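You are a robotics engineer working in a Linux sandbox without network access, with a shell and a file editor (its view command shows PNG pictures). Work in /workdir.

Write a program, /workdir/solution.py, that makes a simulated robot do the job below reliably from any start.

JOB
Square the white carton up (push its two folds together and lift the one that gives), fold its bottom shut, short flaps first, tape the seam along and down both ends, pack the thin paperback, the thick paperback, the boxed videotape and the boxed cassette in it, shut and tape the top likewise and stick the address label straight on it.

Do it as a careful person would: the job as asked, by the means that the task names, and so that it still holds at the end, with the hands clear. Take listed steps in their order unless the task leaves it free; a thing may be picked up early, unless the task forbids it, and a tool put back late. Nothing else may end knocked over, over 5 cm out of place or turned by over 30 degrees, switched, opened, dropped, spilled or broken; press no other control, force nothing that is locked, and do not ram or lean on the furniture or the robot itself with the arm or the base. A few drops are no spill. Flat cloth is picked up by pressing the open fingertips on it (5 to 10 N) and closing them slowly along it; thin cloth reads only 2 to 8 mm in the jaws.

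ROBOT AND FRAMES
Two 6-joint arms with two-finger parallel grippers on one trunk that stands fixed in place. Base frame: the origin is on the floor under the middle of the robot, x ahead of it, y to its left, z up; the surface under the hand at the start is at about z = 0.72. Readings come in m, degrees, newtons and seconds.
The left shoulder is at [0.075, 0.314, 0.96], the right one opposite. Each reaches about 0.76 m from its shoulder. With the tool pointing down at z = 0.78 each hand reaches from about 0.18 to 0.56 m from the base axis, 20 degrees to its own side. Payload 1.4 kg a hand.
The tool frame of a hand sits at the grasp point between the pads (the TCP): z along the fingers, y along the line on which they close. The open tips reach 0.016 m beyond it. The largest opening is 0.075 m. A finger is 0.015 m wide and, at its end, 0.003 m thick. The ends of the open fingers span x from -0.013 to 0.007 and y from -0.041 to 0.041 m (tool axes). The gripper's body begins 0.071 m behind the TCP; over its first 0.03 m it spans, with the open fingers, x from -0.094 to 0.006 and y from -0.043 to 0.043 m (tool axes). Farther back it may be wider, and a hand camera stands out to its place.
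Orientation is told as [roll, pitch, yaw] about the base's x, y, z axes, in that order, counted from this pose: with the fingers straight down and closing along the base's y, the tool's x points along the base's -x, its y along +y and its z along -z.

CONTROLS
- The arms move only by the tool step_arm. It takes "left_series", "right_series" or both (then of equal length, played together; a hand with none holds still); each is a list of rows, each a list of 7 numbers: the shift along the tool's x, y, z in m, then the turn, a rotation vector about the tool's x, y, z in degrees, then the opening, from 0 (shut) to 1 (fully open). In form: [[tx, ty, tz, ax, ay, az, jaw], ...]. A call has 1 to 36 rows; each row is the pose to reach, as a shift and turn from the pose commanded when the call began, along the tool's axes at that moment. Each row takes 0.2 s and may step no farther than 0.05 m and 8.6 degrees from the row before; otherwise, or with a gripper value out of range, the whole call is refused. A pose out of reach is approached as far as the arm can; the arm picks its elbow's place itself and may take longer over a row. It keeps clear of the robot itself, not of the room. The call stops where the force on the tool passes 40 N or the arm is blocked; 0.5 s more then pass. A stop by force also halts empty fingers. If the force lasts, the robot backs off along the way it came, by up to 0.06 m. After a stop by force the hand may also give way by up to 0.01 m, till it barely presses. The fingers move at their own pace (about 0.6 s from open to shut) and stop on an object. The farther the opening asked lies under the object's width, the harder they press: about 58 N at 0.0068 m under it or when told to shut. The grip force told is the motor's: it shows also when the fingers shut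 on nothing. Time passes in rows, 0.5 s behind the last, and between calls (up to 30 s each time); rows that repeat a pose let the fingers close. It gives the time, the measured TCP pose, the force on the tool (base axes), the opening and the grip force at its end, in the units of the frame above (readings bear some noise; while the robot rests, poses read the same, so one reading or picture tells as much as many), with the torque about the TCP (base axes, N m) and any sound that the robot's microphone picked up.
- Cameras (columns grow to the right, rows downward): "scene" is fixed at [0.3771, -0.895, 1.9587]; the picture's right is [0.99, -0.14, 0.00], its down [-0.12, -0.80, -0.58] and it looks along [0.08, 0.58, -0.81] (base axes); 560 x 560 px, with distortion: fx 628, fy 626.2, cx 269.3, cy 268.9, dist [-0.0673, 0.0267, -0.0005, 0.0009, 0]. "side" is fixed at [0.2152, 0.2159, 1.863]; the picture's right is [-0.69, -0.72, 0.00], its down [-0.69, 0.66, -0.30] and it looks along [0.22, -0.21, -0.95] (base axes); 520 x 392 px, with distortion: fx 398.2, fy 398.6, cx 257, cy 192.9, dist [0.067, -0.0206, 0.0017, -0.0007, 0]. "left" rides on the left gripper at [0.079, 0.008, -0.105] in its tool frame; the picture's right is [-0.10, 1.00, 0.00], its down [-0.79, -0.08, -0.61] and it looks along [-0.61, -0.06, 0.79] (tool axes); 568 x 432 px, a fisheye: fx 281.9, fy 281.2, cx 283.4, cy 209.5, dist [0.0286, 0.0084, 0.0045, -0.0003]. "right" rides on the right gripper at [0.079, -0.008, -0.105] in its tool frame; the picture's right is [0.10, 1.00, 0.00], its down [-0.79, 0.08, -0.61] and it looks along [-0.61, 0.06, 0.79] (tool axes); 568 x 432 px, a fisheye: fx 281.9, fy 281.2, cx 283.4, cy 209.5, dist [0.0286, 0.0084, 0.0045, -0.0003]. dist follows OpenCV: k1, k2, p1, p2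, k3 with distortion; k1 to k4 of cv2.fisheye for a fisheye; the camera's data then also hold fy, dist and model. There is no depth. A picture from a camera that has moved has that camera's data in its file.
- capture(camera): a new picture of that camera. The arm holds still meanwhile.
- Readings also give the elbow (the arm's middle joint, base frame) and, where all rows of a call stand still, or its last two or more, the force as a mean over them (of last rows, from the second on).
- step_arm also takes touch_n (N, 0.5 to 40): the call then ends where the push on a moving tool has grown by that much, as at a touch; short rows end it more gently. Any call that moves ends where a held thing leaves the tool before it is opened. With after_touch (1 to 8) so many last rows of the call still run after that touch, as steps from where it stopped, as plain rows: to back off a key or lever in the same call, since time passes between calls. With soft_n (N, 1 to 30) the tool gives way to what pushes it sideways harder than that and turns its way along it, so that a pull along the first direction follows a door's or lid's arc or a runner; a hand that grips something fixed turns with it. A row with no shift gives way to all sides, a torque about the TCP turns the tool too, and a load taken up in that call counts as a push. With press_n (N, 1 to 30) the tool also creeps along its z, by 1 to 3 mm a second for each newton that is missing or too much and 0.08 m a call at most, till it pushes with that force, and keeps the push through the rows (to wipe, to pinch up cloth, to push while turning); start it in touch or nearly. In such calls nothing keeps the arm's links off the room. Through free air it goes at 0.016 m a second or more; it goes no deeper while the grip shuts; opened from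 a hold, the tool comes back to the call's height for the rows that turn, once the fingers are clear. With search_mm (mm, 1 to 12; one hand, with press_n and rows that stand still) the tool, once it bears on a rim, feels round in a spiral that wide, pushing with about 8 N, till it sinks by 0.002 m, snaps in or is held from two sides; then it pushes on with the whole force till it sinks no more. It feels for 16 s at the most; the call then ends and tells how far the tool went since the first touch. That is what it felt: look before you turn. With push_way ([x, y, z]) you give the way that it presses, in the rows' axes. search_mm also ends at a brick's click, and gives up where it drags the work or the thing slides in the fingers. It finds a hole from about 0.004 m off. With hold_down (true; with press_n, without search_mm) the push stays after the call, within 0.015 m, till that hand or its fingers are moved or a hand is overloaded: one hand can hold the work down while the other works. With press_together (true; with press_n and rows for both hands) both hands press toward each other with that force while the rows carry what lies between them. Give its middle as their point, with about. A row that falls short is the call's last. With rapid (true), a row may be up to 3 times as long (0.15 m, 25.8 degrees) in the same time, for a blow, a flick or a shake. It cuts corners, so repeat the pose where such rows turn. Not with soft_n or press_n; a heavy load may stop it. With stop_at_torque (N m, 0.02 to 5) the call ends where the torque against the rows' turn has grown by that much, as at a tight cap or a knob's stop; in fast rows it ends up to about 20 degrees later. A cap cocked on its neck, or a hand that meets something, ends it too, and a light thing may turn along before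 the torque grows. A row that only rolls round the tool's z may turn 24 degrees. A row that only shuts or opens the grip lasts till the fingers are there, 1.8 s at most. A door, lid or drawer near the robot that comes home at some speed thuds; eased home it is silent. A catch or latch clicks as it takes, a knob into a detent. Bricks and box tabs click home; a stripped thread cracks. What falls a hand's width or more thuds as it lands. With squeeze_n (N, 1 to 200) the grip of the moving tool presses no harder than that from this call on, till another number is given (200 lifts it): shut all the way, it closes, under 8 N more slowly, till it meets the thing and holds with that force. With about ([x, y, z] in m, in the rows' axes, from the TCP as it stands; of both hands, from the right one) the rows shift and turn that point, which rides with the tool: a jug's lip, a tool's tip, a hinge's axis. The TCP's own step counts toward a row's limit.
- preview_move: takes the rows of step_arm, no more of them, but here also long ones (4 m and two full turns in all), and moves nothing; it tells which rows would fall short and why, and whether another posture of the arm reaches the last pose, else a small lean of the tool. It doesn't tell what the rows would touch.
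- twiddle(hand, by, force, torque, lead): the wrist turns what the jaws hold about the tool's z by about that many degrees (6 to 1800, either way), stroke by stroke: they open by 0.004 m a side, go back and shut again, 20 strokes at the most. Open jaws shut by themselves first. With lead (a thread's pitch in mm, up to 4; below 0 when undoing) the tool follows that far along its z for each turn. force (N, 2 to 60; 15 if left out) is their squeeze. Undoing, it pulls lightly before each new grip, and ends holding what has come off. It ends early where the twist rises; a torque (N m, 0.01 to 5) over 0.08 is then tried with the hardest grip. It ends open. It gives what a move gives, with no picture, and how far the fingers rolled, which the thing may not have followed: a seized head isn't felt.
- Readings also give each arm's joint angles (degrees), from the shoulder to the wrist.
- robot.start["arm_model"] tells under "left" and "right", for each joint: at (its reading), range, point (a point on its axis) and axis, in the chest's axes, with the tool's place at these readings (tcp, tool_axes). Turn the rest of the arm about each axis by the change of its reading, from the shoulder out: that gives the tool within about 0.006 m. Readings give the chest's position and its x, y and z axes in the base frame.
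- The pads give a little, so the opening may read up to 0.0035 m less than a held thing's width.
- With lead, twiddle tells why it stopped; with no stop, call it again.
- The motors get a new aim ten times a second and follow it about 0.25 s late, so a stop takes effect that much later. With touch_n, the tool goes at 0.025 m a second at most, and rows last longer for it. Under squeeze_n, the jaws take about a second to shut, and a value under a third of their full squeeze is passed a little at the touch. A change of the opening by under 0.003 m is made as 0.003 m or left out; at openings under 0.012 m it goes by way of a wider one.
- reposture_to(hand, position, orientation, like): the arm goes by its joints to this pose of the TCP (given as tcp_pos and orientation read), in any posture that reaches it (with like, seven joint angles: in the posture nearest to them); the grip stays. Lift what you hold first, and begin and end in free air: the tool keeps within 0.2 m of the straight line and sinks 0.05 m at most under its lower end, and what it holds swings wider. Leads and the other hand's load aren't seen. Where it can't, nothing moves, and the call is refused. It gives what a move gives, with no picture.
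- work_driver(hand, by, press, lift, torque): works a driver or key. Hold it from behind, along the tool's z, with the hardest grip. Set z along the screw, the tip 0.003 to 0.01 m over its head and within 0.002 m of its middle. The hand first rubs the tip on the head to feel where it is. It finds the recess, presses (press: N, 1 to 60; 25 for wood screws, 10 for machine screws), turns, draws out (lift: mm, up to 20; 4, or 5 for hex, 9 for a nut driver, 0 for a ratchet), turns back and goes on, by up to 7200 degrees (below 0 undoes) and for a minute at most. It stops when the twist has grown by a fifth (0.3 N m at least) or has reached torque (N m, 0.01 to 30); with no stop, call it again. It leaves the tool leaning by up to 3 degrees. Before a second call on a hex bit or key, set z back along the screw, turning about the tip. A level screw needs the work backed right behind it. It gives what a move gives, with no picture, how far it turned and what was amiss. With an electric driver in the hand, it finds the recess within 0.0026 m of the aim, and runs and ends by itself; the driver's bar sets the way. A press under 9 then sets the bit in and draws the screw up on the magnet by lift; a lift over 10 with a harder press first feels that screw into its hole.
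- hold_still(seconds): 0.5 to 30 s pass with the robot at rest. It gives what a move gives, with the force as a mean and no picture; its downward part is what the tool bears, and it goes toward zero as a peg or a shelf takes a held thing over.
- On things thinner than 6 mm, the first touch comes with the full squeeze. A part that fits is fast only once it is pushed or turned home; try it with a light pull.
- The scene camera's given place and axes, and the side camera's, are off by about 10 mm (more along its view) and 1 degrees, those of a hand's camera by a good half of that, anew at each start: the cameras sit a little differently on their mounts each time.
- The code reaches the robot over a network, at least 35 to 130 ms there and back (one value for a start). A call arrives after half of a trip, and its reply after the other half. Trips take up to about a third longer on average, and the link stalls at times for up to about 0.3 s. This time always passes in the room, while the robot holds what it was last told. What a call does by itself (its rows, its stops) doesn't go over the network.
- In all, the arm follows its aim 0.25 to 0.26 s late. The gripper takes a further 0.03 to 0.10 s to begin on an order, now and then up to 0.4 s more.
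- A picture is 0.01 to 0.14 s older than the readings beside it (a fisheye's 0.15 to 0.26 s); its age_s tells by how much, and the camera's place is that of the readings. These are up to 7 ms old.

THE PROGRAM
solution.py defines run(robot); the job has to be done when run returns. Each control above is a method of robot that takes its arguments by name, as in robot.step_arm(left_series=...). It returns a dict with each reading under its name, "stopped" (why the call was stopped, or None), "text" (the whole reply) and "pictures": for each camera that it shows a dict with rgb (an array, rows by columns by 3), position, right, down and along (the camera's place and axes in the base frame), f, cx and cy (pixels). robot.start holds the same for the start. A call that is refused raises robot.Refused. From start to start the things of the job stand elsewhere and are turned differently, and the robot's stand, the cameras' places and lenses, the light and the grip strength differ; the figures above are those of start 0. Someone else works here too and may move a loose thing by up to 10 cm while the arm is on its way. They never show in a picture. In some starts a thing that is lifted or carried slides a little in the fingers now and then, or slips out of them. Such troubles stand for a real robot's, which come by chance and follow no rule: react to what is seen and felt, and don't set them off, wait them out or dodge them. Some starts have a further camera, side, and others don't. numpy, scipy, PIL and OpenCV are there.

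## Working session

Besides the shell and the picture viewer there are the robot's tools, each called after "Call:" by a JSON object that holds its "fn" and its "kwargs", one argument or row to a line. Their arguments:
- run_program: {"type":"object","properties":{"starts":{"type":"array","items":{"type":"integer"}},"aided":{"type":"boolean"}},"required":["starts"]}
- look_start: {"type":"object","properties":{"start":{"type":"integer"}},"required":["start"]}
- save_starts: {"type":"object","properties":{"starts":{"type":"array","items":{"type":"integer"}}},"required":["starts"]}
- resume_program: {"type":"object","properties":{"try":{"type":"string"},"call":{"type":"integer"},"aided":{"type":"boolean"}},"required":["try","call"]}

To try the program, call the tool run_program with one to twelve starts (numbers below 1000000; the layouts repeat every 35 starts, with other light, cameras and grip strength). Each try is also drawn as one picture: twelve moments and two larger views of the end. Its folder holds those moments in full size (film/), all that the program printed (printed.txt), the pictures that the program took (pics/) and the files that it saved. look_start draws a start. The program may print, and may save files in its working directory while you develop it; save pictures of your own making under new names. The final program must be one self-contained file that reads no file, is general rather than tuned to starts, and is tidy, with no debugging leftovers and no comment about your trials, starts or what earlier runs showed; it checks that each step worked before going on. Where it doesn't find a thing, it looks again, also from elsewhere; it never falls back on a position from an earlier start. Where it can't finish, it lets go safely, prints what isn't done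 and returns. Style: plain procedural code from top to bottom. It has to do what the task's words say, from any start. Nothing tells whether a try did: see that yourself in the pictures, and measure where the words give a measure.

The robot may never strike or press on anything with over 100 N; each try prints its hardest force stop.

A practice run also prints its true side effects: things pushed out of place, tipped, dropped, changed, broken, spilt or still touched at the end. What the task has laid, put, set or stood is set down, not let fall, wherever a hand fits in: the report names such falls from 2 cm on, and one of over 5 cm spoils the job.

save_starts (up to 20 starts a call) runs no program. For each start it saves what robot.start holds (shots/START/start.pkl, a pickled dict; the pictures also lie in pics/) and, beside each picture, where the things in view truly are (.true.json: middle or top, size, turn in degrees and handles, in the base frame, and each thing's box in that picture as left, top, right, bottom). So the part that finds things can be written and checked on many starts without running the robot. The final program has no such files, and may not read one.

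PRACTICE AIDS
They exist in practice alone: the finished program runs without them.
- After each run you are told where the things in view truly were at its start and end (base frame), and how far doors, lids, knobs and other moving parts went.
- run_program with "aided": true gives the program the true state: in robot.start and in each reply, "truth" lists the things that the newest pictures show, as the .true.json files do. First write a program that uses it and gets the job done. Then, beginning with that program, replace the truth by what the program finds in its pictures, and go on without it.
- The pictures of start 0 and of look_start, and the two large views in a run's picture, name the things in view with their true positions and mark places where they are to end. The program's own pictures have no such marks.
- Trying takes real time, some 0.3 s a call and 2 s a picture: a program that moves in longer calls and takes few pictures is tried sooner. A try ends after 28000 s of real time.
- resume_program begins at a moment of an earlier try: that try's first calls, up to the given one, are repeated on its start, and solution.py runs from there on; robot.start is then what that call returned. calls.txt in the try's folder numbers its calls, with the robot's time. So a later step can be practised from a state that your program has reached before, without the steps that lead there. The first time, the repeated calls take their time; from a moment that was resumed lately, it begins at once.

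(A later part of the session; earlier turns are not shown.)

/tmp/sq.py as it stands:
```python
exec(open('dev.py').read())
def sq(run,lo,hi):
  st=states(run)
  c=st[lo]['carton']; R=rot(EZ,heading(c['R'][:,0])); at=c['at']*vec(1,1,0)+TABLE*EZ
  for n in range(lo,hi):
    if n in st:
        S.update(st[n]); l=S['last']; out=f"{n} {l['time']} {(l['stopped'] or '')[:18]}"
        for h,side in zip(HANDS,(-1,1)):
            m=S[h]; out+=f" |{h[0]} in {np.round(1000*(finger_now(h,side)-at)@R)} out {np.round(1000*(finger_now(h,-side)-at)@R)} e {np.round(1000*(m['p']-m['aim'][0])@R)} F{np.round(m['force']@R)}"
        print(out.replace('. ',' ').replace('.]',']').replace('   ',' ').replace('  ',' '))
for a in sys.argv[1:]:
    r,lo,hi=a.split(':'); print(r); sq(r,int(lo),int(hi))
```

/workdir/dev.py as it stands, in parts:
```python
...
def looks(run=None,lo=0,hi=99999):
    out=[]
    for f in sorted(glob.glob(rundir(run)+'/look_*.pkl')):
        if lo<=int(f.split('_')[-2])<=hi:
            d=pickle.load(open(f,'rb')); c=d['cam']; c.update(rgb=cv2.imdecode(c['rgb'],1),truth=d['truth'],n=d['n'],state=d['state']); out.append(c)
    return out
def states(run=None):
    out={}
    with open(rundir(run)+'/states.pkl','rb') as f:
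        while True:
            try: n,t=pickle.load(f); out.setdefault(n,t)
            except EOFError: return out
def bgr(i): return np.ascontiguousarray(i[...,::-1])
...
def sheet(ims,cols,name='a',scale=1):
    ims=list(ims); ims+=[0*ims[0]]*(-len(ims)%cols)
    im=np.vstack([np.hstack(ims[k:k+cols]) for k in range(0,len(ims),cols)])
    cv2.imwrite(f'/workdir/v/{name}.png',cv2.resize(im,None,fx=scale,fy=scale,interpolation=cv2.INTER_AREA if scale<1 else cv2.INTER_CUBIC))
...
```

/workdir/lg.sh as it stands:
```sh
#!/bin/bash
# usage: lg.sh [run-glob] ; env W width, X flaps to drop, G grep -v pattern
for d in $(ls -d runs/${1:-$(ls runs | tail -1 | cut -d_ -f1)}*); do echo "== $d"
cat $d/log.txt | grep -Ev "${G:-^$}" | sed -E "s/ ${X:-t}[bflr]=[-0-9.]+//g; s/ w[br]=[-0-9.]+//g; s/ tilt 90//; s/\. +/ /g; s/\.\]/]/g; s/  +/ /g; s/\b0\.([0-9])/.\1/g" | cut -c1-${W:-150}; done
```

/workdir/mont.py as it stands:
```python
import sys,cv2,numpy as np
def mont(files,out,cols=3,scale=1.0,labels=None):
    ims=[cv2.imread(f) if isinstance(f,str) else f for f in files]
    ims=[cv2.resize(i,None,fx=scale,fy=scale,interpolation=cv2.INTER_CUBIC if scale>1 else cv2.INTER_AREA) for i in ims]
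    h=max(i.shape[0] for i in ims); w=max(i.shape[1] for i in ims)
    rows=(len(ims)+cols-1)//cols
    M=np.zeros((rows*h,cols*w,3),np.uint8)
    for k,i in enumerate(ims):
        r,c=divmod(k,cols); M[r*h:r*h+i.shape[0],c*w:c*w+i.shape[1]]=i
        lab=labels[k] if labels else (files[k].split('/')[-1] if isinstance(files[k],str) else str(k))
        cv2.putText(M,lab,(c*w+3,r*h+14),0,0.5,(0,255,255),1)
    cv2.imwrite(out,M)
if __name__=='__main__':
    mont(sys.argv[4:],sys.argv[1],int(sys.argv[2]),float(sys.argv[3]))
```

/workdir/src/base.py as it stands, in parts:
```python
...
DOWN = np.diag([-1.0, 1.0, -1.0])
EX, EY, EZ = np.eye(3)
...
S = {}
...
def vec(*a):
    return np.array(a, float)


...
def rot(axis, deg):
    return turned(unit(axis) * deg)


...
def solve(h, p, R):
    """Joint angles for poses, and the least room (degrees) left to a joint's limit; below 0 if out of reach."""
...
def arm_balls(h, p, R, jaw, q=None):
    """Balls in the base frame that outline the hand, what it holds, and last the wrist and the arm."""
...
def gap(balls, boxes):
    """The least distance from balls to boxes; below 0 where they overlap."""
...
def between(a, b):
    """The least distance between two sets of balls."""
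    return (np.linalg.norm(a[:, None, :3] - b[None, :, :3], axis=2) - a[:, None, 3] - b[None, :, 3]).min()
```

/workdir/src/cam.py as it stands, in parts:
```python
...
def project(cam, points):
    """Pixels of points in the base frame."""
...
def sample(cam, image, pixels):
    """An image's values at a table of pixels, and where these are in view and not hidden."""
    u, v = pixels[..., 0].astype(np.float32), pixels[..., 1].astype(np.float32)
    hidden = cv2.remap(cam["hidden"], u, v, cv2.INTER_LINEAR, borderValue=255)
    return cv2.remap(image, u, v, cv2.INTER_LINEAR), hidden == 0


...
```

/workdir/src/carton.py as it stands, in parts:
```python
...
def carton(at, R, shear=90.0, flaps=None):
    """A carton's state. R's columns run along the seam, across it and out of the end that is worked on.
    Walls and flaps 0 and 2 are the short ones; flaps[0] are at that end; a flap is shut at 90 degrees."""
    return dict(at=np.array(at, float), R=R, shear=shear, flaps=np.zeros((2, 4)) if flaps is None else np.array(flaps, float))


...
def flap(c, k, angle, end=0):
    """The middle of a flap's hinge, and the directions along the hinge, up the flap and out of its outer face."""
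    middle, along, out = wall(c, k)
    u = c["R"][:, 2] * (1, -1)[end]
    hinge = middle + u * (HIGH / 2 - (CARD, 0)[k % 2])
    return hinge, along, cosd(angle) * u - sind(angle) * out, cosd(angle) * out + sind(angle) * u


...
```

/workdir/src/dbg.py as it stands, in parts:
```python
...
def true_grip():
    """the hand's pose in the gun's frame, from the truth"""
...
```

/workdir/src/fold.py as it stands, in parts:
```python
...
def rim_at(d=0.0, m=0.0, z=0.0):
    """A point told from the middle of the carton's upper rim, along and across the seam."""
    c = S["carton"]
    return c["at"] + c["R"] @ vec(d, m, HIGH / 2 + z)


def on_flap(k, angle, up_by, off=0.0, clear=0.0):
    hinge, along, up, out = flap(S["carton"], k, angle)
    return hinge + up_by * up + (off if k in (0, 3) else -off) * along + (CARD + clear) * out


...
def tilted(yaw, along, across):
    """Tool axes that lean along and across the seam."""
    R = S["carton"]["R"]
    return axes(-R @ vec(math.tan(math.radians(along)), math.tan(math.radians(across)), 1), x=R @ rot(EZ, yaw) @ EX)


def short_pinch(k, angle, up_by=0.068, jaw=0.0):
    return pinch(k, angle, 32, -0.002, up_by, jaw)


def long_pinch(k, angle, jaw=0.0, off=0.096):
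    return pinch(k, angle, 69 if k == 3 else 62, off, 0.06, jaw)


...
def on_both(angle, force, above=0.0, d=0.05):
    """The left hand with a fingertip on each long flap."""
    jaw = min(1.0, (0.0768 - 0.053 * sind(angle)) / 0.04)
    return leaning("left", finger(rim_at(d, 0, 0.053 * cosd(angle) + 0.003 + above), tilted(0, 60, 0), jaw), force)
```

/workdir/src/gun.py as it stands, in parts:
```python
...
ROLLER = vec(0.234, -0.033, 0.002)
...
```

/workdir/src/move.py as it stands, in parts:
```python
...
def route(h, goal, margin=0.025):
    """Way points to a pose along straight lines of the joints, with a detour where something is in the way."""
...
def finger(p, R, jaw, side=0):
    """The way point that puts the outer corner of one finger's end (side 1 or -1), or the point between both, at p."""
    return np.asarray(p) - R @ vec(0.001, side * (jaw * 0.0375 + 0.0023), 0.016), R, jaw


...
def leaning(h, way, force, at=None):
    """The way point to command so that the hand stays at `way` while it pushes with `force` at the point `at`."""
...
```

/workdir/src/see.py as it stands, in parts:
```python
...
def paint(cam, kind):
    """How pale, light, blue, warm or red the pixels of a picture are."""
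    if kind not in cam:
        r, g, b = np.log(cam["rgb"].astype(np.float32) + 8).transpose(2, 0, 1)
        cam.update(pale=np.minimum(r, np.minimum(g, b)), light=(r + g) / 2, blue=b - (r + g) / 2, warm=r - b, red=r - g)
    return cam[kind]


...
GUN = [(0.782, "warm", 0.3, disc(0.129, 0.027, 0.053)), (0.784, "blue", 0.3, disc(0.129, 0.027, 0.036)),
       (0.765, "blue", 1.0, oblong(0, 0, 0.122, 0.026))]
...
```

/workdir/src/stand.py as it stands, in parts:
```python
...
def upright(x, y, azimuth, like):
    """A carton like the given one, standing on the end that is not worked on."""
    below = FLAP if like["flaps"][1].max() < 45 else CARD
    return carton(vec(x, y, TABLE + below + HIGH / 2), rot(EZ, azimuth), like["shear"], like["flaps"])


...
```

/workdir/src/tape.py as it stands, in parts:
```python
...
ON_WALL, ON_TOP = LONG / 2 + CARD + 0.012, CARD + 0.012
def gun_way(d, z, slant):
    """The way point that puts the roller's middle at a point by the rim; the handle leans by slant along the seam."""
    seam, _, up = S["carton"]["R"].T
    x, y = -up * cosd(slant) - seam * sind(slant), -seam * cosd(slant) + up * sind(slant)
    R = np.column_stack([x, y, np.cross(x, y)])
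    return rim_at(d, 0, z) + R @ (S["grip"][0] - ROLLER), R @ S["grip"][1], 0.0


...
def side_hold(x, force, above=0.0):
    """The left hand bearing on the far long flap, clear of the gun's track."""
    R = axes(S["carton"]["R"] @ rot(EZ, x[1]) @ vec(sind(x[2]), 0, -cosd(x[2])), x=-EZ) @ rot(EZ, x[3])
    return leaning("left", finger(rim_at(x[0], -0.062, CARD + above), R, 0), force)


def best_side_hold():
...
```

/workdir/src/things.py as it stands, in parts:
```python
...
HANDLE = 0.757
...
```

```bash
cd /workdir && W=170 ./lg.sh | head -20; python3 /tmp/sq.py $(ls runs | tail -1):46:64 | awk '{k=$2; if (k!=p) print; p=k}' | grep -v " 26[0-9]\]" | cut -c1-200
```

```text
== runs/086_start2
 room .0063 [.3997 .0423 .72 ] -109.402
 slid to [.3932 .045 .72 ] -110.7241
 find flat carton [.388 .049] -109.5 .24
 room .0139 [.3882 .049 .72 ] -109.4741
#### mark placed call 63 t 97.3
 T 40 t=115.6: C[.407, .076, .724] yaw -108.0 tilt 1; bb=0 bf=.1 bl=0 br=0 wl=46.6
 span .3447
 fit [ .3701 -.0153 .7991] -111.7613 91.4586 .7699
 T after t=144.7: C[.371, -.02, .722] yaw -111.0 tilt 0; bb=0 bl=0 br=0 wl=91.7
#### mark square call 87 t 144.7
48 84.1 |l in [-91 -35 59] out [-96 -35 59] e [ 0 -0 -1] F[-1 -3 2] |r in [96 29 58] out [99 33 58] e [ 3 -3 -2] F[ 5 -3 0]
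53 86.2 |l in [-91 -41 10] out [-96 -41 10] e [ 1 -2 3] F[-0 -1 8] |r in [100 29 11] out [103 33 11] e [ 3 -0 4] F[ 3 -2 12]
54 87.8 |l in [-91 -41 8] out [-96 -41 8] e [ 4 12 3] F[0 4 6] |r in [97 28 13] out [100 32 13] e [-2 16 8] F[-1 5 12]
55 88.9 |l in [-93 -41 10] out [-97 -41 10] e [ 3 17 4] F[0 3 4] |r in [97 28 13] out [100 32 13] e [-5 24 8] F[-1 7 10]
56 90.1 |l in [-93 -47 9] out [-97 -47 9] e [ 3 17 3] F[1 6 4] |r in [97 22 13] out [99 26 13] e [-9 26 8] F[-0 6 10]
57 91.7 |l in [-92 -45 54] out [-96 -45 54] e [ 1 2 -5] F[-1 0 -3] |r in [96 23 59] out [99 27 60] e [-0 1 -4] F[-1 1 -3]
```

```bash
cd /workdir && ls runs/085_start0 | grep -v look_ | head; grep -n "  G \|  R " runs/085_start0/log.txt | cut -c1-200 | head -20; cat > /tmp/a.py <<'E'
exec(open('dev.py').read())
C=[c for c in looks('085_start0',150,180) if c['name']=='right']
print([c['n'] for c in C])
c=C[-1]; S.update(c['state']); im=bgr(c['rgb']).copy()
h=S['right']; G=S['grip']; Rg=h['R']@G[1].T; o=h['p']-Rg@G[0]
for z,kind,w,out in GUN:
    px=project(c,o+np.c_[out,np.full(len(out),z-HANDLE)]@Rg.T); cv2.polylines(im,[np.int32(px)],True,(0,255,0),1)
p=project(c,o+Rg@ROLLER); cv2.circle(im,(int(p[0]),int(p[1])),3,(0,0,255),-1)
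sheet([bgr(c['rgb']),im],2)
E
rm -f v/a.png; python3 /tmp/a.py
```

```text
calls.txt
film
film.png
log.txt
pics
printed.txt
solution.py
states.pkl
43:   G taken n 153 handle [ 354. -371.  757.] 7.0 0 w 0.0218 grip [18.  0. -5.] true [14.  0. -5.] rot [-0.  -0.  -0.4] err [-1. -0.  2.] q [-11.  39. 110.  32.  90. -17.]
44:   G carried 0.025 n 156 handle [ 252. -428.  783.] 38.0 6 w 0.0218 grip [18.  0. -5.] true [12.  3. -4.] rot [-0.1 -5.7 -1.8] err [-7.  2.  0.] q [-22.  19. 137.  27.  90. -58.]
45:   G laid n 160 handle [ 263. -426.  757.] 38.0 0 w 0.0449 grip [18.  0. -5.] true [ 9. -4. 92.] rot [-0.  -0.9 -0.2] err [ 5. -2. -3.] q [-22.   7. 130.  43.  90. -60.]
47:   G taken n 168 handle [ 262. -425.  757.] 38.0 0 w 0.0218 grip [40.  0. -5.] true [38.  1. -5.] rot [ 0.   0.  -0.3] err [-3.  1. -1.] q [-35.  21. 144.  16.  89. 108.]
48:   G lifted n 173 handle [ 261. -426.  855.] 38.0 1 w 0.0218 grip [40.  0. -5.] true [37. -0. -5.] rot [ 0.  -0.   0.2] err [-2. -2. -2.] q [-34.   2. 135.  43.  90. 109.]
50:   R 176 [-145.  -55.  -64.    0.    0.] is [-144.    4.  -53.] [-142.    2.  -52.] beta -66 trim [-1. -2. -2.] carton [1. 2. 2.] -45.0
52:   R 178 [-126.  -55.  -64.    4.    0.] is [-127.   -0.  -56.] [-125.   -1.  -55.] beta -65 trim [-1. -2. -1.] carton [1. 2. 2.] -45.0
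54:   R 180 [-126.  -25.  -64.    4.    0.] is [-127.   -1.  -28.] [-125.   -3.  -26.] beta -64 trim [-1. -2.  1.] carton [1. 2. 2.] -45.0
56:   R 182 [-126.    3.  -62.    4.    0.] is [-118.    6.   13.] [-116.    6.   13.] beta -65 trim [-1. -6. -6.] carton [1. 2. 2.] -45.0
57:   R 184 [-108.   30.    0.    0.    0.] is [-111.   -6.   26.] [-110.   -8.   18.] beta 0 trim [ 1. -2. -4.] carton [2. 1. 2.] -45.0
58:   R 186 [-108.   16.    0.    0.   -4.] is [-121.    4.    5.] [-123.    3.   -1.] beta 3 trim [ 9. -4. -4.] carton [2. 1. 2.] -45.0
60:   R 188 [-70.  16.   3.   0.  -4.] is [-119.    3.    6.] [-120.    3.   -2.] beta 12 trim [17. -7. -4.] carton [3. 1. 3.] -45.0
61:   R 190 [-30.  16.   3.   0.  -4.] is [-70.   1.   2.] [-75.   0.  -5.] beta 13 trim [20. -8. -4.] carton [53.  3.  2.] -48.0
62:   R 192 [15. 16.  3.  0. -4.] is [-37.   3.   3.] [-42.   3.  -5.] beta 15 trim [ 20. -10.  -4.] carton [86.  3.  2.] -48.0
67:   R 199 [60. 16. 12.  0. -4.] is [-19.  30.  -4.] [-29.  25.  -9.] beta 30 trim [ 20. -18.  -4.] carton [105.  -1.   2.] -53.0
68:   R 201 [110.  16.  20.   0.  -4.] is [22. 38.  3.] [12. 36.  1.] beta 40 trim [ 20. -20.  -4.] carton [155. -28.   2.] -68.0
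[164, 169, 171]
```

View /workdir/v/a.png

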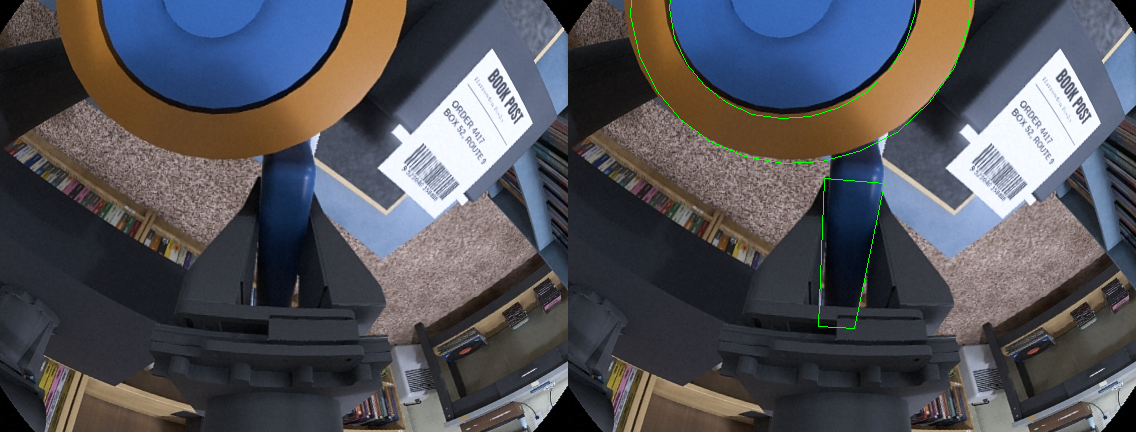

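```bash
cd /workdir && cat > /tmp/a.py <<'E'
exec(open('dev.py').read())
exec(open('src/dbg.py').read().split('def align')[1].join(['def align','']))
def truth(): return S['truth']
D=[]
for run in ['085_start0','085_start1','085_start3']+[d.split('/')[-1] for d in sorted(glob.glob('runs/07[3-6]_*'))]:
  for f in sorted(glob.glob(f'runs/{run}/look_*_right.pkl')):
    d=pickle.load(open(f,'rb')); st=d['state']
    if st['right'].get('load') and 'grip' in st and st['grip'][1][1,1]<0 and 'blue tape gun' in d['truth'] and 'frame' in st:
        c=d['cam']; c['rgb']=cv2.imdecode(c['rgb'],1); c.update(state=st,truth=d['truth'],n=d['n'],run=run); D.append(c)
print(len(D),[(c['run'],c['n']) for c in D])
pickle.dump(D,open('/tmp/gunlooks.pkl','wb'))
ang=np.radians(np.arange(90,271,4)); rs=np.arange(0.028,0.062,0.0005)
ims=[]
for c in D[::2][:8]:
    S.update(c['state']); S['truth']=c['truth']; G=true_grip(); h=S['right']; Rg=h['R']@G[1].T; o=h['p']-Rg@G[0]
    P=vec(0.129,0.027,0.025)+rs[:,None,None]*np.c_[np.cos(ang),np.sin(ang),0*ang]
    px=project(c,o+P@Rg.T); c['hidden'][:]=0
    v,seen=sample(c,c['rgb'],px); ims.append(cv2.resize(bgr(v),None,fx=3,fy=3))
sheet(ims,8)
E
rm -f v/a.png; python3 /tmp/a.py
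```

```text
10 [('085_start0', 169), ('085_start0', 171), ('085_start1', 171), ('085_start1', 173), ('085_start1', 487), ('085_start1', 489), ('085_start3', 169), ('085_start3', 171), ('085_start3', 464), ('085_start3', 466)]
```

View /workdir/v/a.png

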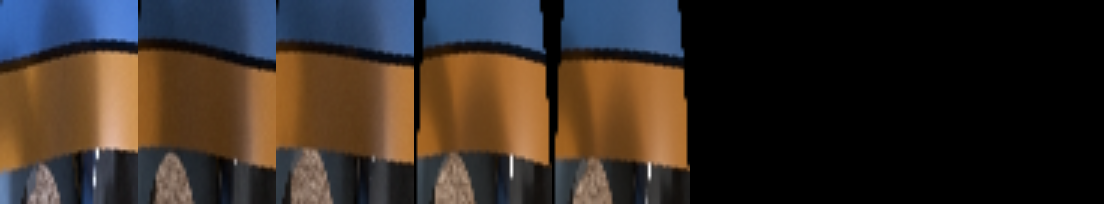

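```bash
cd /workdir && cat > /tmp/a.py <<'E'
exec(open('dev.py').read())
exec(open('src/dbg.py').read().split('def align')[1].join(['def align','']))
def truth(): return S['truth']
D=pickle.load(open('/tmp/gunlooks.pkl','rb'))
from scipy.optimize import minimize
def score(c,G,centre,r0,r1):
    h=S['right']; Rg=h['R']@G[1].T; o=h['p']-Rg@G[0]
    a=np.radians(np.arange(100,261,4)); ring=np.c_[np.cos(a),np.sin(a),0*a]
    offs=vec(-1.5,-0.75,-0.25,0.25,0.75,1.5)/1000
    P=centre+np.r_[r0+offs,r1-offs][:,None,None]*ring
    v,seen=sample(c,cv2.GaussianBlur(paint(c,'warm'),(0,0),1.5),project(c,o+P@Rg.T))
    v=np.clip(v,0,0.7).reshape(2,6,-1); ok=seen.reshape(2,6,-1).all(1)
    return (((v[:,3:]-v[:,:3]).mean(1))*ok).sum(1)/ok.sum(1)
for c in D:
    S.update(c['state']); S['truth']=c['truth']; G=true_grip(); c['hidden'][:]=0
    f=lambda x:-score(c,G,x[:3]/1000,0.038,x[3]/1000).sum()
    x0=max(((129+dx,27+dy,25+dz,54) for dx in (-3,0,3) for dy in (-2,0,2) for dz in (-3,0,3)),key=lambda x:-f(vec(*x)))
    r=minimize(f,x0,method='Nelder-Mead',options=dict(initial_simplex=np.r_[[x0],x0+np.eye(4)*1.5]))
    f2=lambda x:-score(c,S['grip'],x[:3]/1000,0.038,x[3]/1000).sum()
    x0=r.x+np.r_[(S['grip'][0]-G[0])*1000,0]
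    r2=minimize(f2,x0,method='Nelder-Mead',options=dict(initial_simplex=np.r_[[x0],x0+np.eye(4)*1.5]))
    print(c['run'],c['n'],r.x.round(1),score(c,G,r.x[:3]/1000,0.038,r.x[3]/1000).round(2),'mine',r2.x.round(1),(S['grip'][0]*1000).round(1),(G[0]*1000).round(1))
E
python3 /tmp/a.py
```

```text
085_start0 169 [130.5  28.2  24.4  55.4] [0.6  0.43] mine [132.4  27.9  24.5  55.4] [40.3  0.  -5.1] [38.2  0.8 -5.2]
085_start0 171 [129.3  28.   24.1  55.3] [0.61 0.36] mine [132.4  27.8  23.8  55.3] [40.3  0.  -5.1] [37.3 -0.1 -4.9]
085_start1 171 [129.9  25.2  22.9  55.7] [0.6  0.46] mine [130.1  26.7  23.   55.7] [40.   0.  -4.1] [39.8 -1.6 -4.2]
085_start1 173 [129.   24.9  21.7  55.6] [0.6  0.35] mine [130.2  26.4  22.4  55.6] [40.   0.  -4.1] [39.  -1.7 -5. ]
085_start1 487 [129.6  25.8  22.2  55.8] [0.6  0.43] mine [129.1  26.7  22.   55.9] [39.8  0.  -4.4] [40.3 -1.  -4.4]
085_start1 489 [130.8  26.   21.5  55.7] [0.61 0.37] mine [129.4  26.6  22.1  55.7] [39.8  0.  -4.4] [41.6 -1.6 -4.6]
085_start3 169 [130.9  26.4  23.7  56.1] [0.65 0.45] mine [132.9  26.9  23.5  56.1] [40.1  0.  -4.9] [38.2 -1.  -4.8]
085_start3 171 [131.1  27.3  23.3  56.1] [0.64 0.34] mine [133.1  27.1  23.2  56.2] [40.1  0.  -4.9] [38.2  0.  -5.3]
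085_start3 464 [129.7  26.   24.3  56. ] [0.65 0.44] mine [130.5  26.5  24.1  56.1] [39.1  0.  -4.7] [38.6 -1.  -4.6]
085_start3 466 [130.   27.4  23.4  56.3] [0.65 0.34] mine [130.6  26.9  23.4  56.2] [39.1  0.  -4.7] [38.6 -0.2 -4.4]
```

```bash
cd /workdir && for r in 085_start1 085_start3; do echo $r; grep  "  R \|~~\|\[hold\|\[off\|\[held\|side hold\|\[creased\]\|\[76" runs/$r/log.txt | sed -E 's/\. +/ /g; s/\.\]/]/g; s/  +/ /g; s/\[ /[/g; s/trim.*carton/c/; s/~~ call ([0-9]+).*heard:(.*)/~\1\2/' | cut -c1-125 | tail -32; done
```

```text
085_start1
 ~495 rip']
 R 496 [-126 -55 -64 4 0] is [-126 -2 -53] [-125 -0 -50] beta -66 c [1 1 1] -50.0
 ~497 rip']
 R 498 [-126 -25 -64 4 0] is [-127 -2 -25] [-125 -2 -21] beta -65 c [1 1 1] -50.0
 ~499 rip']
 R 500 [-126 3 -62 4 0] is [-116 7 9] [-114 6 14] beta -66 c [1 1 1] -50.0
 R 502 [-108 30 0 0 0] is [-108 -7 27] [-104 -7 29] beta -1 c [1 1 1] -50.0
 ~503 rip']
 R 504 [-108 16 0 0 -4] is [-106 1 14] [-100 2 15] beta -1 c [1 1 1] -50.0
 ~505 rip']
 R 506 [-70 16 3 0 -4] is [-74 -3 14] [-72 -1 15] beta 3 c [1 1 1] -50.0
 ~507 rip, rip']
 R 508 [-30 16 3 0 -4] is [-35 -3 15] [-33 -0 15] beta 4 c [1 1 1] -50.0
 ~509 rip']
 R 510 [15 16 3 0 -4] is [13 -3 15] [15 -0 15] beta 4 c [1 1 1] -50.0
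 side hold [0.1025 154.2158 57.1845 -73.2672] 0.0122
 [hold] t=798.9 n=515 at [430 -24 784] az 128.7 sh 90 fl [90 90 90 88] seen 0.86 | err [-1 -1 -1] -0.5 tilt 90 | b90 f90 l90 
 ~516 rip, rip']
 R 517 [60 16 12 0 -4] is [67 2 13] [70 3 15] beta 11 c [1 1 1] -50.0
 ~518 rip']
 R 519 [110 16 20 0 -4] is [117 5 4] [125 5 6] beta 18 c [1 1 1] -50.0
 R 521 [140 -14 64 0 0] is [133 -2 -19] [135 -1 -16] beta 65 c [1 1 1] -50.0
 ~522 rip']
 R 523 [126 -14 64 -4 0] is [123 -0 -17] [128 4 -16] beta 65 c [1 1 1] -50.0
 ~524 rip']
 R 525 [126 -35 64 -4 0] is [122 -2 -30] [128 0 -29] beta 65 c [1 1 1] -50.0
 ~526 rip']
 R 527 [126 -55 64 -4 0] is [122 -2 -52] [128 2 -51] beta 65 c [1 1 1] -50.0
 ~529 snap']
 R 530 [126 -55 28 -3 0] is [129 -9 -48] [134 -7 -47] beta 28 c [1 1 1] -50.0
 R 532 [-40 80 0 0 0] is [-44 11 72] [-38 12 77] beta 0 c [1 1 1] -50.0
 [off] t=848.5 n=544 at [430 -25 784] az 128.7 sh 90 fl [90 91 90 91] seen 0.77 | err [-2 -1 -1] -0.5 tilt 90 | b90 f90 l90 l
085_start3
 R 471 [-145 -55 -64 0 0] is [-137 5 -52] [-139 2 -49] beta -67 c [-0 1 -2] -52.0
 ~472 rip']
 R 473 [-126 -55 -64 4 0] is [-125 1 -56] [-126 0 -53] beta -66 c [-0 1 -2] -52.0
 ~474 rip']
 R 475 [-126 -25 -64 4 0] is [-126 -1 -24] [-126 -0 -22] beta -66 c [-0 1 -2] -52.0
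 R 477 [-126 3 -62 4 0] is [-113 8 11] [-115 7 14] beta -67 c [-0 1 -2] -52.0
 R 479 [-108 30 0 0 0] is [-107 -9 25] [-108 -10 26] beta -1 c [-0 1 -2] -52.0
 R 481 [-108 16 0 0 -4] is [-115 4 5] [-115 5 7] beta 0 c [-0 1 -2] -52.0
 ~482 rip']
 R 483 [-70 16 3 0 -4] is [-73 -4 12] [-74 -3 12] beta 3 c [-0 1 -2] -52.0
 ~484 rip']
 R 485 [-30 16 3 0 -4] is [-30 -1 11] [-31 -0 12] beta 3 c [-0 1 -2] -52.0
 R 487 [15 16 3 0 -4] is [15 0 13] [13 0 12] beta 3 c [-0 1 -2] -52.0
 side hold [0.0939 155.8399 56.4804 -76.682 ] 0.011
 ~488 rip']
 [hold] t=760.0 n=492 at [437 -29 787] az 128.9 sh 90 fl [90 92 90 89] seen 0.94 | err [1 -0 2] 0.4 tilt 90 | b90 f90 l90 l90
 ~493 rip, rip']
 R 494 [60 16 12 0 -4] is [67 4 11] [67 4 12] beta 11 c [-1 0 -2] -52.0
 ~495 rip']
 R 496 [110 16 20 0 -4] is [118 6 6] [118 5 6] beta 18 c [-1 0 -2] -52.0
 R 498 [140 -14 64 0 0] is [131 -4 -8] [129 -7 -7] beta 64 c [-1 0 -2] -52.0
 ~499 rip']
 R 500 [126 -14 64 -4 0] is [127 -3 -16] [127 -2 -16] beta 64 c [-1 0 -2] -52.0
 ~501 rip']
 R 502 [126 -35 64 -4 0] is [127 -6 -22] [127 -3 -23] beta 64 c [-1 0 -2] -52.0
 ~503 rip']
 R 504 [126 -55 64 -4 0] is [128 0 -58] [127 0 -59] beta 64 c [-1 0 -2] -52.0
 ~506 snap']
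 R 507 [126 -55 28 -3 0] is [132 -9 -50] [133 -5 -51] beta 27 c [-1 0 -2] -52.0
 R 509 [-40 80 0 0 0] is [-45 7 67] [-42 10 71] beta -1 c [-1 0 -2] -52.0
 ~512 thud']
 [off] t=808.3 n=521 at [433 -6 788] az 137.3 sh 92 fl [90 91 90 89] seen 0.26 | err [-63 -2 3] -1.3 tilt 90 | b90 f90 l90 l9
```

```bash
cd /workdir && cat > /tmp/a.py <<'E'
exec(open('dev.py').read())
st=states('085_start3'); S.update(st[511]); h='left'
goal=(vec(0.3,0.2,1.0),rot(EZ,-40)@rot(EY,-30)@DOWN,0)
ways=route(h,goal); fellow=arm_balls('right',*S['right']['aim'],0)
for p,R,j in [S[h]['aim']+(0,)]+ways[::2]:
    b=arm_balls(h,p,R,j); print(p.round(3),np.round(solve(h,p,R)[0]),'carton',round(gap(b,S['room']['carton'])*1000),'fellow',round(between(b,fellow)*1000), {n:round(gap(b,v)*1000) for n,v in S['room'].items() if v and gap(b,v)<0.02 and n!='carton'})
print([(n,round(st[n]['last']['time'],1)) for n in range(508,514) if n in st])
E
python3 /tmp/a.py; grep -A8 "mark long2" runs/085_start3/log.txt | head -3 | cut -c1-170;  grep -B7 "mark long2" runs/085_start3/log.txt | cut -c1-170; grep -B7 "mark long2" runs/085_start1/log.txt | cut -c1-170
```

```text
[0.424 0.096 0.923] [ 10.  21. 112.  15.  41.  27.] carton 57 fellow 136 {}
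[0.414 0.101 0.932] [ 11.  17. 113.  20.  45.  22.] carton 65 fellow 143 {}
[0.39  0.116 0.951] [ 13.   7. 114.  28.  54.  12.] carton 85 fellow 166 {}
[0.363 0.138 0.968] [ 15.  -2. 116.  36.  62.   2.] carton 115 fellow 199 {}
[0.332 0.166 0.984] [ 17. -11. 117.  45.  71.  -8.] carton 152 fellow 232 {}
[0.3 0.2 1. ] [ 19. -20. 119.  53.  80. -18.] carton 195 fellow 254 {}
[(508, 784.6), (509, 784.6), (510, 786.0), (511, 786.0), (512, 788.5), (513, 796.5)]
#### mark long2 call 449 t 706.8
   [held] t=713.7 n=454 at [438. -29. 787.] az 128.4 sh 91 fl [90. 92. 90. 89.] seen 0.93 | err [ 0. -1.  2.] -0.1 tilt 90 | b90 f90 l90 l90 r90
        l tip [48.  1.  4.] err [-57. -10.  58.] rerr [-4. 17. -2.] F [ 0.  0. 17.] w 0.0435
   [plugged] t=646.0 n=421 at [462. -25. 786.] az 132.5 sh 92 fl [100.  -3. 110.   1.] seen 0.95 | err [ 0. -1.  1.] -0.0 tilt 90 | b-1 f1 l94 l88 r93
        r tip [ 1. 21. -7.] err [-1.  3.  6.] rerr [-0.  1.  1.] F [-1.  1.  6.] w 0.075
#### mark short2 call 421 t 646.0
   [76] t=674.3 n=430 at [462. -25. 786.] az 132.5 sh 92 fl [100.  -3. 110.   1.] seen 0.95 | err [ 3. -2. -1.] -1.0 tilt 90 | b-1 f69 l89 l88 r88
   [creased] t=677.4 n=434 at [463. -26. 786.] az 132.0 sh 93 fl [88. -0. 88. 43.] seen 0.88 | err [-1. -0.  1.] -0.5 tilt 90 | b-1 f37 l88 l88 r83
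   [76] t=703.7 n=445 at [440. -15. 786.] az 138.0 sh 93 fl [88. 76. 88. 40.] seen 0.49 | err [ 26. -10.   1.] 10.5 tilt 90 | b71 f34 l88 l90 r88
   [creased] t=706.8 n=449 at [438. -29. 788.] az 128.5 sh 91 fl [88. 46. 88. 38.] seen 0.86 | err [ 0. -1.  3.] -0.0 tilt 90 | b38 f34 l86 l90 r86
#### mark long2 call 449 t 706.8
   [plugged] t=679.2 n=444 at [485. -43. 785.] az 128.1 sh 90 fl [100.   1. 110.   3.] seen 0.84 | err [-1.  0. -1.] -1.1 tilt 90 | b-1 f1 l94 l90 r91
        r tip [-4. 17. -4.] err [-21. -14.  15.] rerr [-3.  4. -0.] F [-4. -1. 11.] w 0.074
#### mark short2 call 444 t 679.2
   [76] t=707.9 n=453 at [485. -43. 785.] az 128.1 sh 90 fl [100.   1. 110.   3.] seen 0.84 | err [-0. -0. -1.] -1.1 tilt 90 | b-1 f73 l89 l90 r89
   [creased] t=711.2 n=457 at [485. -43. 785.] az 127.6 sh 90 fl [88.  0. 88. 43.] seen 0.79 | err [-2.  0. -1.] -0.6 tilt 90 | b-1 f39 l86 l90 r86
   [76] t=738.8 n=468 at [440. -15. 786.] az 138.0 sh 89 fl [88. 60. 88. 33.] seen 0.48 | err [ 12. -12.   1.] 9.8 tilt 90 | b72 f42 l88 l90 r88
   [creased] t=742.1 n=472 at [430. -25. 785.] az 128.5 sh 90 fl [88. 45. 88. 43.] seen 0.84 | err [-2. -1. -0.] -0.7 tilt 90 | b39 f39 l86 l90 r86
#### mark long2 call 472 t 742.1
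```

```bash
cd /workdir && sed -n 505,522p runs/085_start3/calls.txt | tr '\n' ';'; cat > /tmp/a.py <<'E'
exec(open('dev.py').read())
C=looks('085_start3',505,522); print([(c['n'],c['name']) for c in C])
for c in C:
    T=c['truth']; print(c['n'],[(n[:12],t['centre'],t['yaw'],t['tilt']) for n,t in T.items() if t['fresh'] and n in('white carton','blue tape gun')])
fix=[c for c in C if c['name'] in ('side','scene')]
ims=[]
for c in [fix[1],fix[-1]]:
    p=project(c,vec(0.43,-0.08,0.85)).astype(int); ims.append(cv2.resize(bgr(c['rgb'])[max(p[1]-110,0):p[1]+110,p[0]-140:p[0]+140],(560,440)))
sheet(ims,2)
E
rm -f v/a.png; python3 /tmp/a.py
```

```text
505 775.2 s capture;506 779.2 s step_arm;507 779.3 s capture;508 784.6 s step_arm;509 784.6 s capture;510 786.0 s step_arm;511 786.1 s capture;512 788.5 s step_arm;513 796.5 s step_arm;514 798.3 s step_arm;515 800.3 s step_arm;516 803.1 s step_arm;517 808.3 s step_arm;518 808.3 s capture;519 808.4 s capture;520 808.5 s capture;521 808.6 s capture;522 811.8 s step_arm;[(505, 'left'), (507, 'side'), (509, 'side'), (511, 'left'), (518, 'scene'), (519, 'side'), (520, 'left'), (521, 'right')]
505 [('white carton', [0.508, 0.015, 0.785], -52.0, 90), ('blue tape gu', [0.302, 0.148, 0.898], -50.0, 90)]
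507 [('white carton', [0.508, 0.015, 0.785], -52.0, 90), ('blue tape gu', [0.354, 0.087, 0.948], -46.0, 93)]
509 [('white carton', [0.508, 0.015, 0.785], -52.0, 90), ('blue tape gu', [0.501, -0.112, 1.06], 125.0, 90)]
511 [('white carton', [0.501, 0.034, 0.811], -50.0, 90), ('blue tape gu', [0.501, -0.112, 1.06], 130.0, 90)]
518 [('white carton', [0.448, 0.091, 0.785], -42.0, 90), ('blue tape gu', [0.332, -0.433, 0.757], 41.0, 0)]
519 [('white carton', [0.448, 0.091, 0.785], -42.0, 90), ('blue tape gu', [0.332, -0.433, 0.757], 41.0, 0)]
520 [('white carton', [0.448, 0.091, 0.785], -42.0, 90), ('blue tape gu', [0.332, -0.433, 0.757], 41.0, 0)]
521 [('white carton', [0.448, 0.091, 0.785], -42.0, 90), ('blue tape gu', [0.332, -0.433, 0.757], 41.0, 0)]
```

View /workdir/v/a.png

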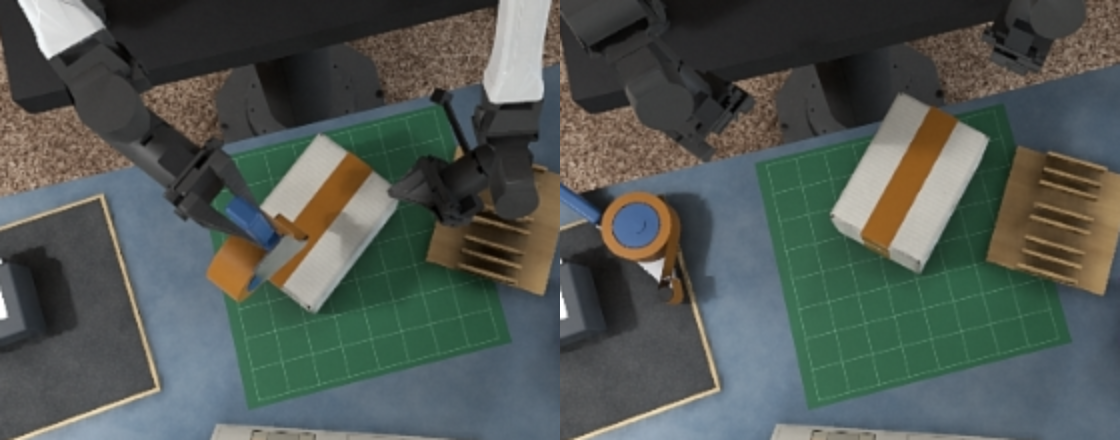

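```bash
cd /workdir && cat > /tmp/a.py <<'E'
exec(open('dev.py').read())
log=lambda *a: None
st=states('085_start1'); S.update(st[491]); S['room']={'table':S['room']['table']}
def rooms(x,y,az,top):
    c=upright(x,y,az,carton((0,0,0),np.eye(3),90,[[0]*4,[90*top]*4])); S['carton']=c; load=S['right'].pop('load')
    r=lambda h,ways:min(solve(h,*w[:2])[1] for w in ways)
    out=dict(s0=r('right',[short_pinch(0,a,u) for a,u in((0,.125),(0,.068),(50,.068))]), s2=r('right',[short_pinch(2,a,u) for a,u in((0,.125),(0,.068),(50,.068))]),
      plug=r('right',[plug(-.024),plug(0.1,0,0,.048)]),
      push=r('left',[leaning('left',finger(on_flap(0,a,.056,0,cl),tilted(0,t,0),0),-f*flap(c,0,a)[3]) for a,t,f,cl in((20,42,0,.025),(100,55,6,0))]+[leaning("left", finger(on_flap(0, 106, 0.044), tilted(0, 74, 0), 0), -13 * EZ, rim_at(0.105))]),
      l3=r('left',[long_pinch(3,a,0,o) for a,o in((0,.165),(0,.096),(76,.096),(44,.17))]), l1=r('left',[long_pinch(1,a,0,o) for a,o in((0,.165),(0,.096),(76,.096),(44,.17))]),
      hold=r('left',[on_both(44,0*EZ,.055,.15),on_both(90,-18*EZ)]))
    S['right']['load']=load
    out['gun']=r('right',[gun_way(*p) for p in ((-.175,-.045,-64),(-ON_WALL,-.055,-64),(-.13,.03,-40),(-.1,.03,0),(.11,ON_TOP,20),(.14,-.014,64),(ON_WALL,-.055,64),(ON_WALL,-.055,28),(.145,.04,20))])
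    xx=best_side_hold()
    track = ((0.02, ON_TOP, 5), (0.11, ON_TOP, 25), (0.14, 0.02, 45), (0.14, 0, 62), (ON_WALL, -0.055, 62), (ON_WALL, -0.055, 30))
    gun = np.vstack([arm_balls("right", *gun_way(*point))[::2] for point in track]); ways = [side_hold(xx, 0 * EZ), side_hold(xx, -14 * EZ)]
    out['side']=1000*min(between(arm_balls("left", *way)[::2], gun) for way in ways); out['sq']=r('left',ways)
    return ' '.join(f'{k}={v:.0f}' for k,v in out.items())
for top in (0,1):
  for p in ((.455,-.025,132),(.44,-.015,138),(.45,-.02,135),(.45,-.02,140),(.45,-.04,136),(.45,0,136),(.47,-.02,136),(.43,-.02,136)):
    print(top,p,rooms(*p,top))
E
python3 /tmp/a.py
```

```text
0 (0.455, -0.025, 132) s0=21 s2=2 plug=17 push=29 l3=13 l1=29 hold=46 gun=30 side=26 sq=26
0 (0.44, -0.015, 138) s0=28 s2=-1 plug=18 push=23 l3=12 l1=21 hold=41 gun=17 side=36 sq=32
0 (0.45, -0.02, 135) s0=24 s2=-2 plug=17 push=26 l3=13 l1=25 hold=44 gun=22 side=33 sq=31
0 (0.45, -0.02, 140) s0=28 s2=-23 plug=16 push=26 l3=15 l1=22 hold=43 gun=-5 side=39 sq=38
0 (0.45, -0.04, 136) s0=30 s2=2 plug=18 push=29 l3=16 l1=25 hold=45 gun=15 side=39 sq=32
0 (0.45, 0, 136) s0=17 s2=-21 plug=15 push=24 l3=11 l1=24 hold=41 gun=21 side=24 sq=33
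0 (0.47, -0.02, 136) s0=19 s2=-28 plug=14 push=30 l3=15 l1=28 hold=46 gun=1 side=34 sq=29
0 (0.43, -0.02, 136) s0=30 s2=11 plug=19 push=22 l3=12 l1=21 hold=40 gun=28 side=37 sq=29
1 (0.455, -0.025, 132) s0=38 s2=31 plug=35 push=27 l3=-7 l1=16 hold=32 gun=19 side=30 sq=33
1 (0.44, -0.015, 138) s0=35 s2=29 plug=35 push=21 l3=-8 l1=6 hold=27 gun=13 side=39 sq=41
1 (0.45, -0.02, 135) s0=36 s2=29 plug=35 push=24 l3=-7 l1=11 hold=30 gun=16 side=37 sq=34
1 (0.45, -0.02, 140) s0=34 s2=23 plug=34 push=24 l3=-4 l1=6 hold=29 gun=-21 side=41 sq=39
1 (0.45, -0.04, 136) s0=35 s2=31 plug=36 push=27 l3=-3 l1=10 hold=31 gun=11 side=40 sq=36
1 (0.45, 0, 136) s0=37 s2=25 plug=34 push=22 l3=-10 l1=10 hold=28 gun=17 side=31 sq=34
1 (0.47, -0.02, 136) s0=35 s2=18 plug=33 push=28 l3=-4 l1=14 hold=32 gun=-6 side=39 sq=33
1 (0.43, -0.02, 136) s0=36 s2=36 plug=37 push=20 l3=-9 l1=6 hold=27 gun=15 side=38 sq=36
```

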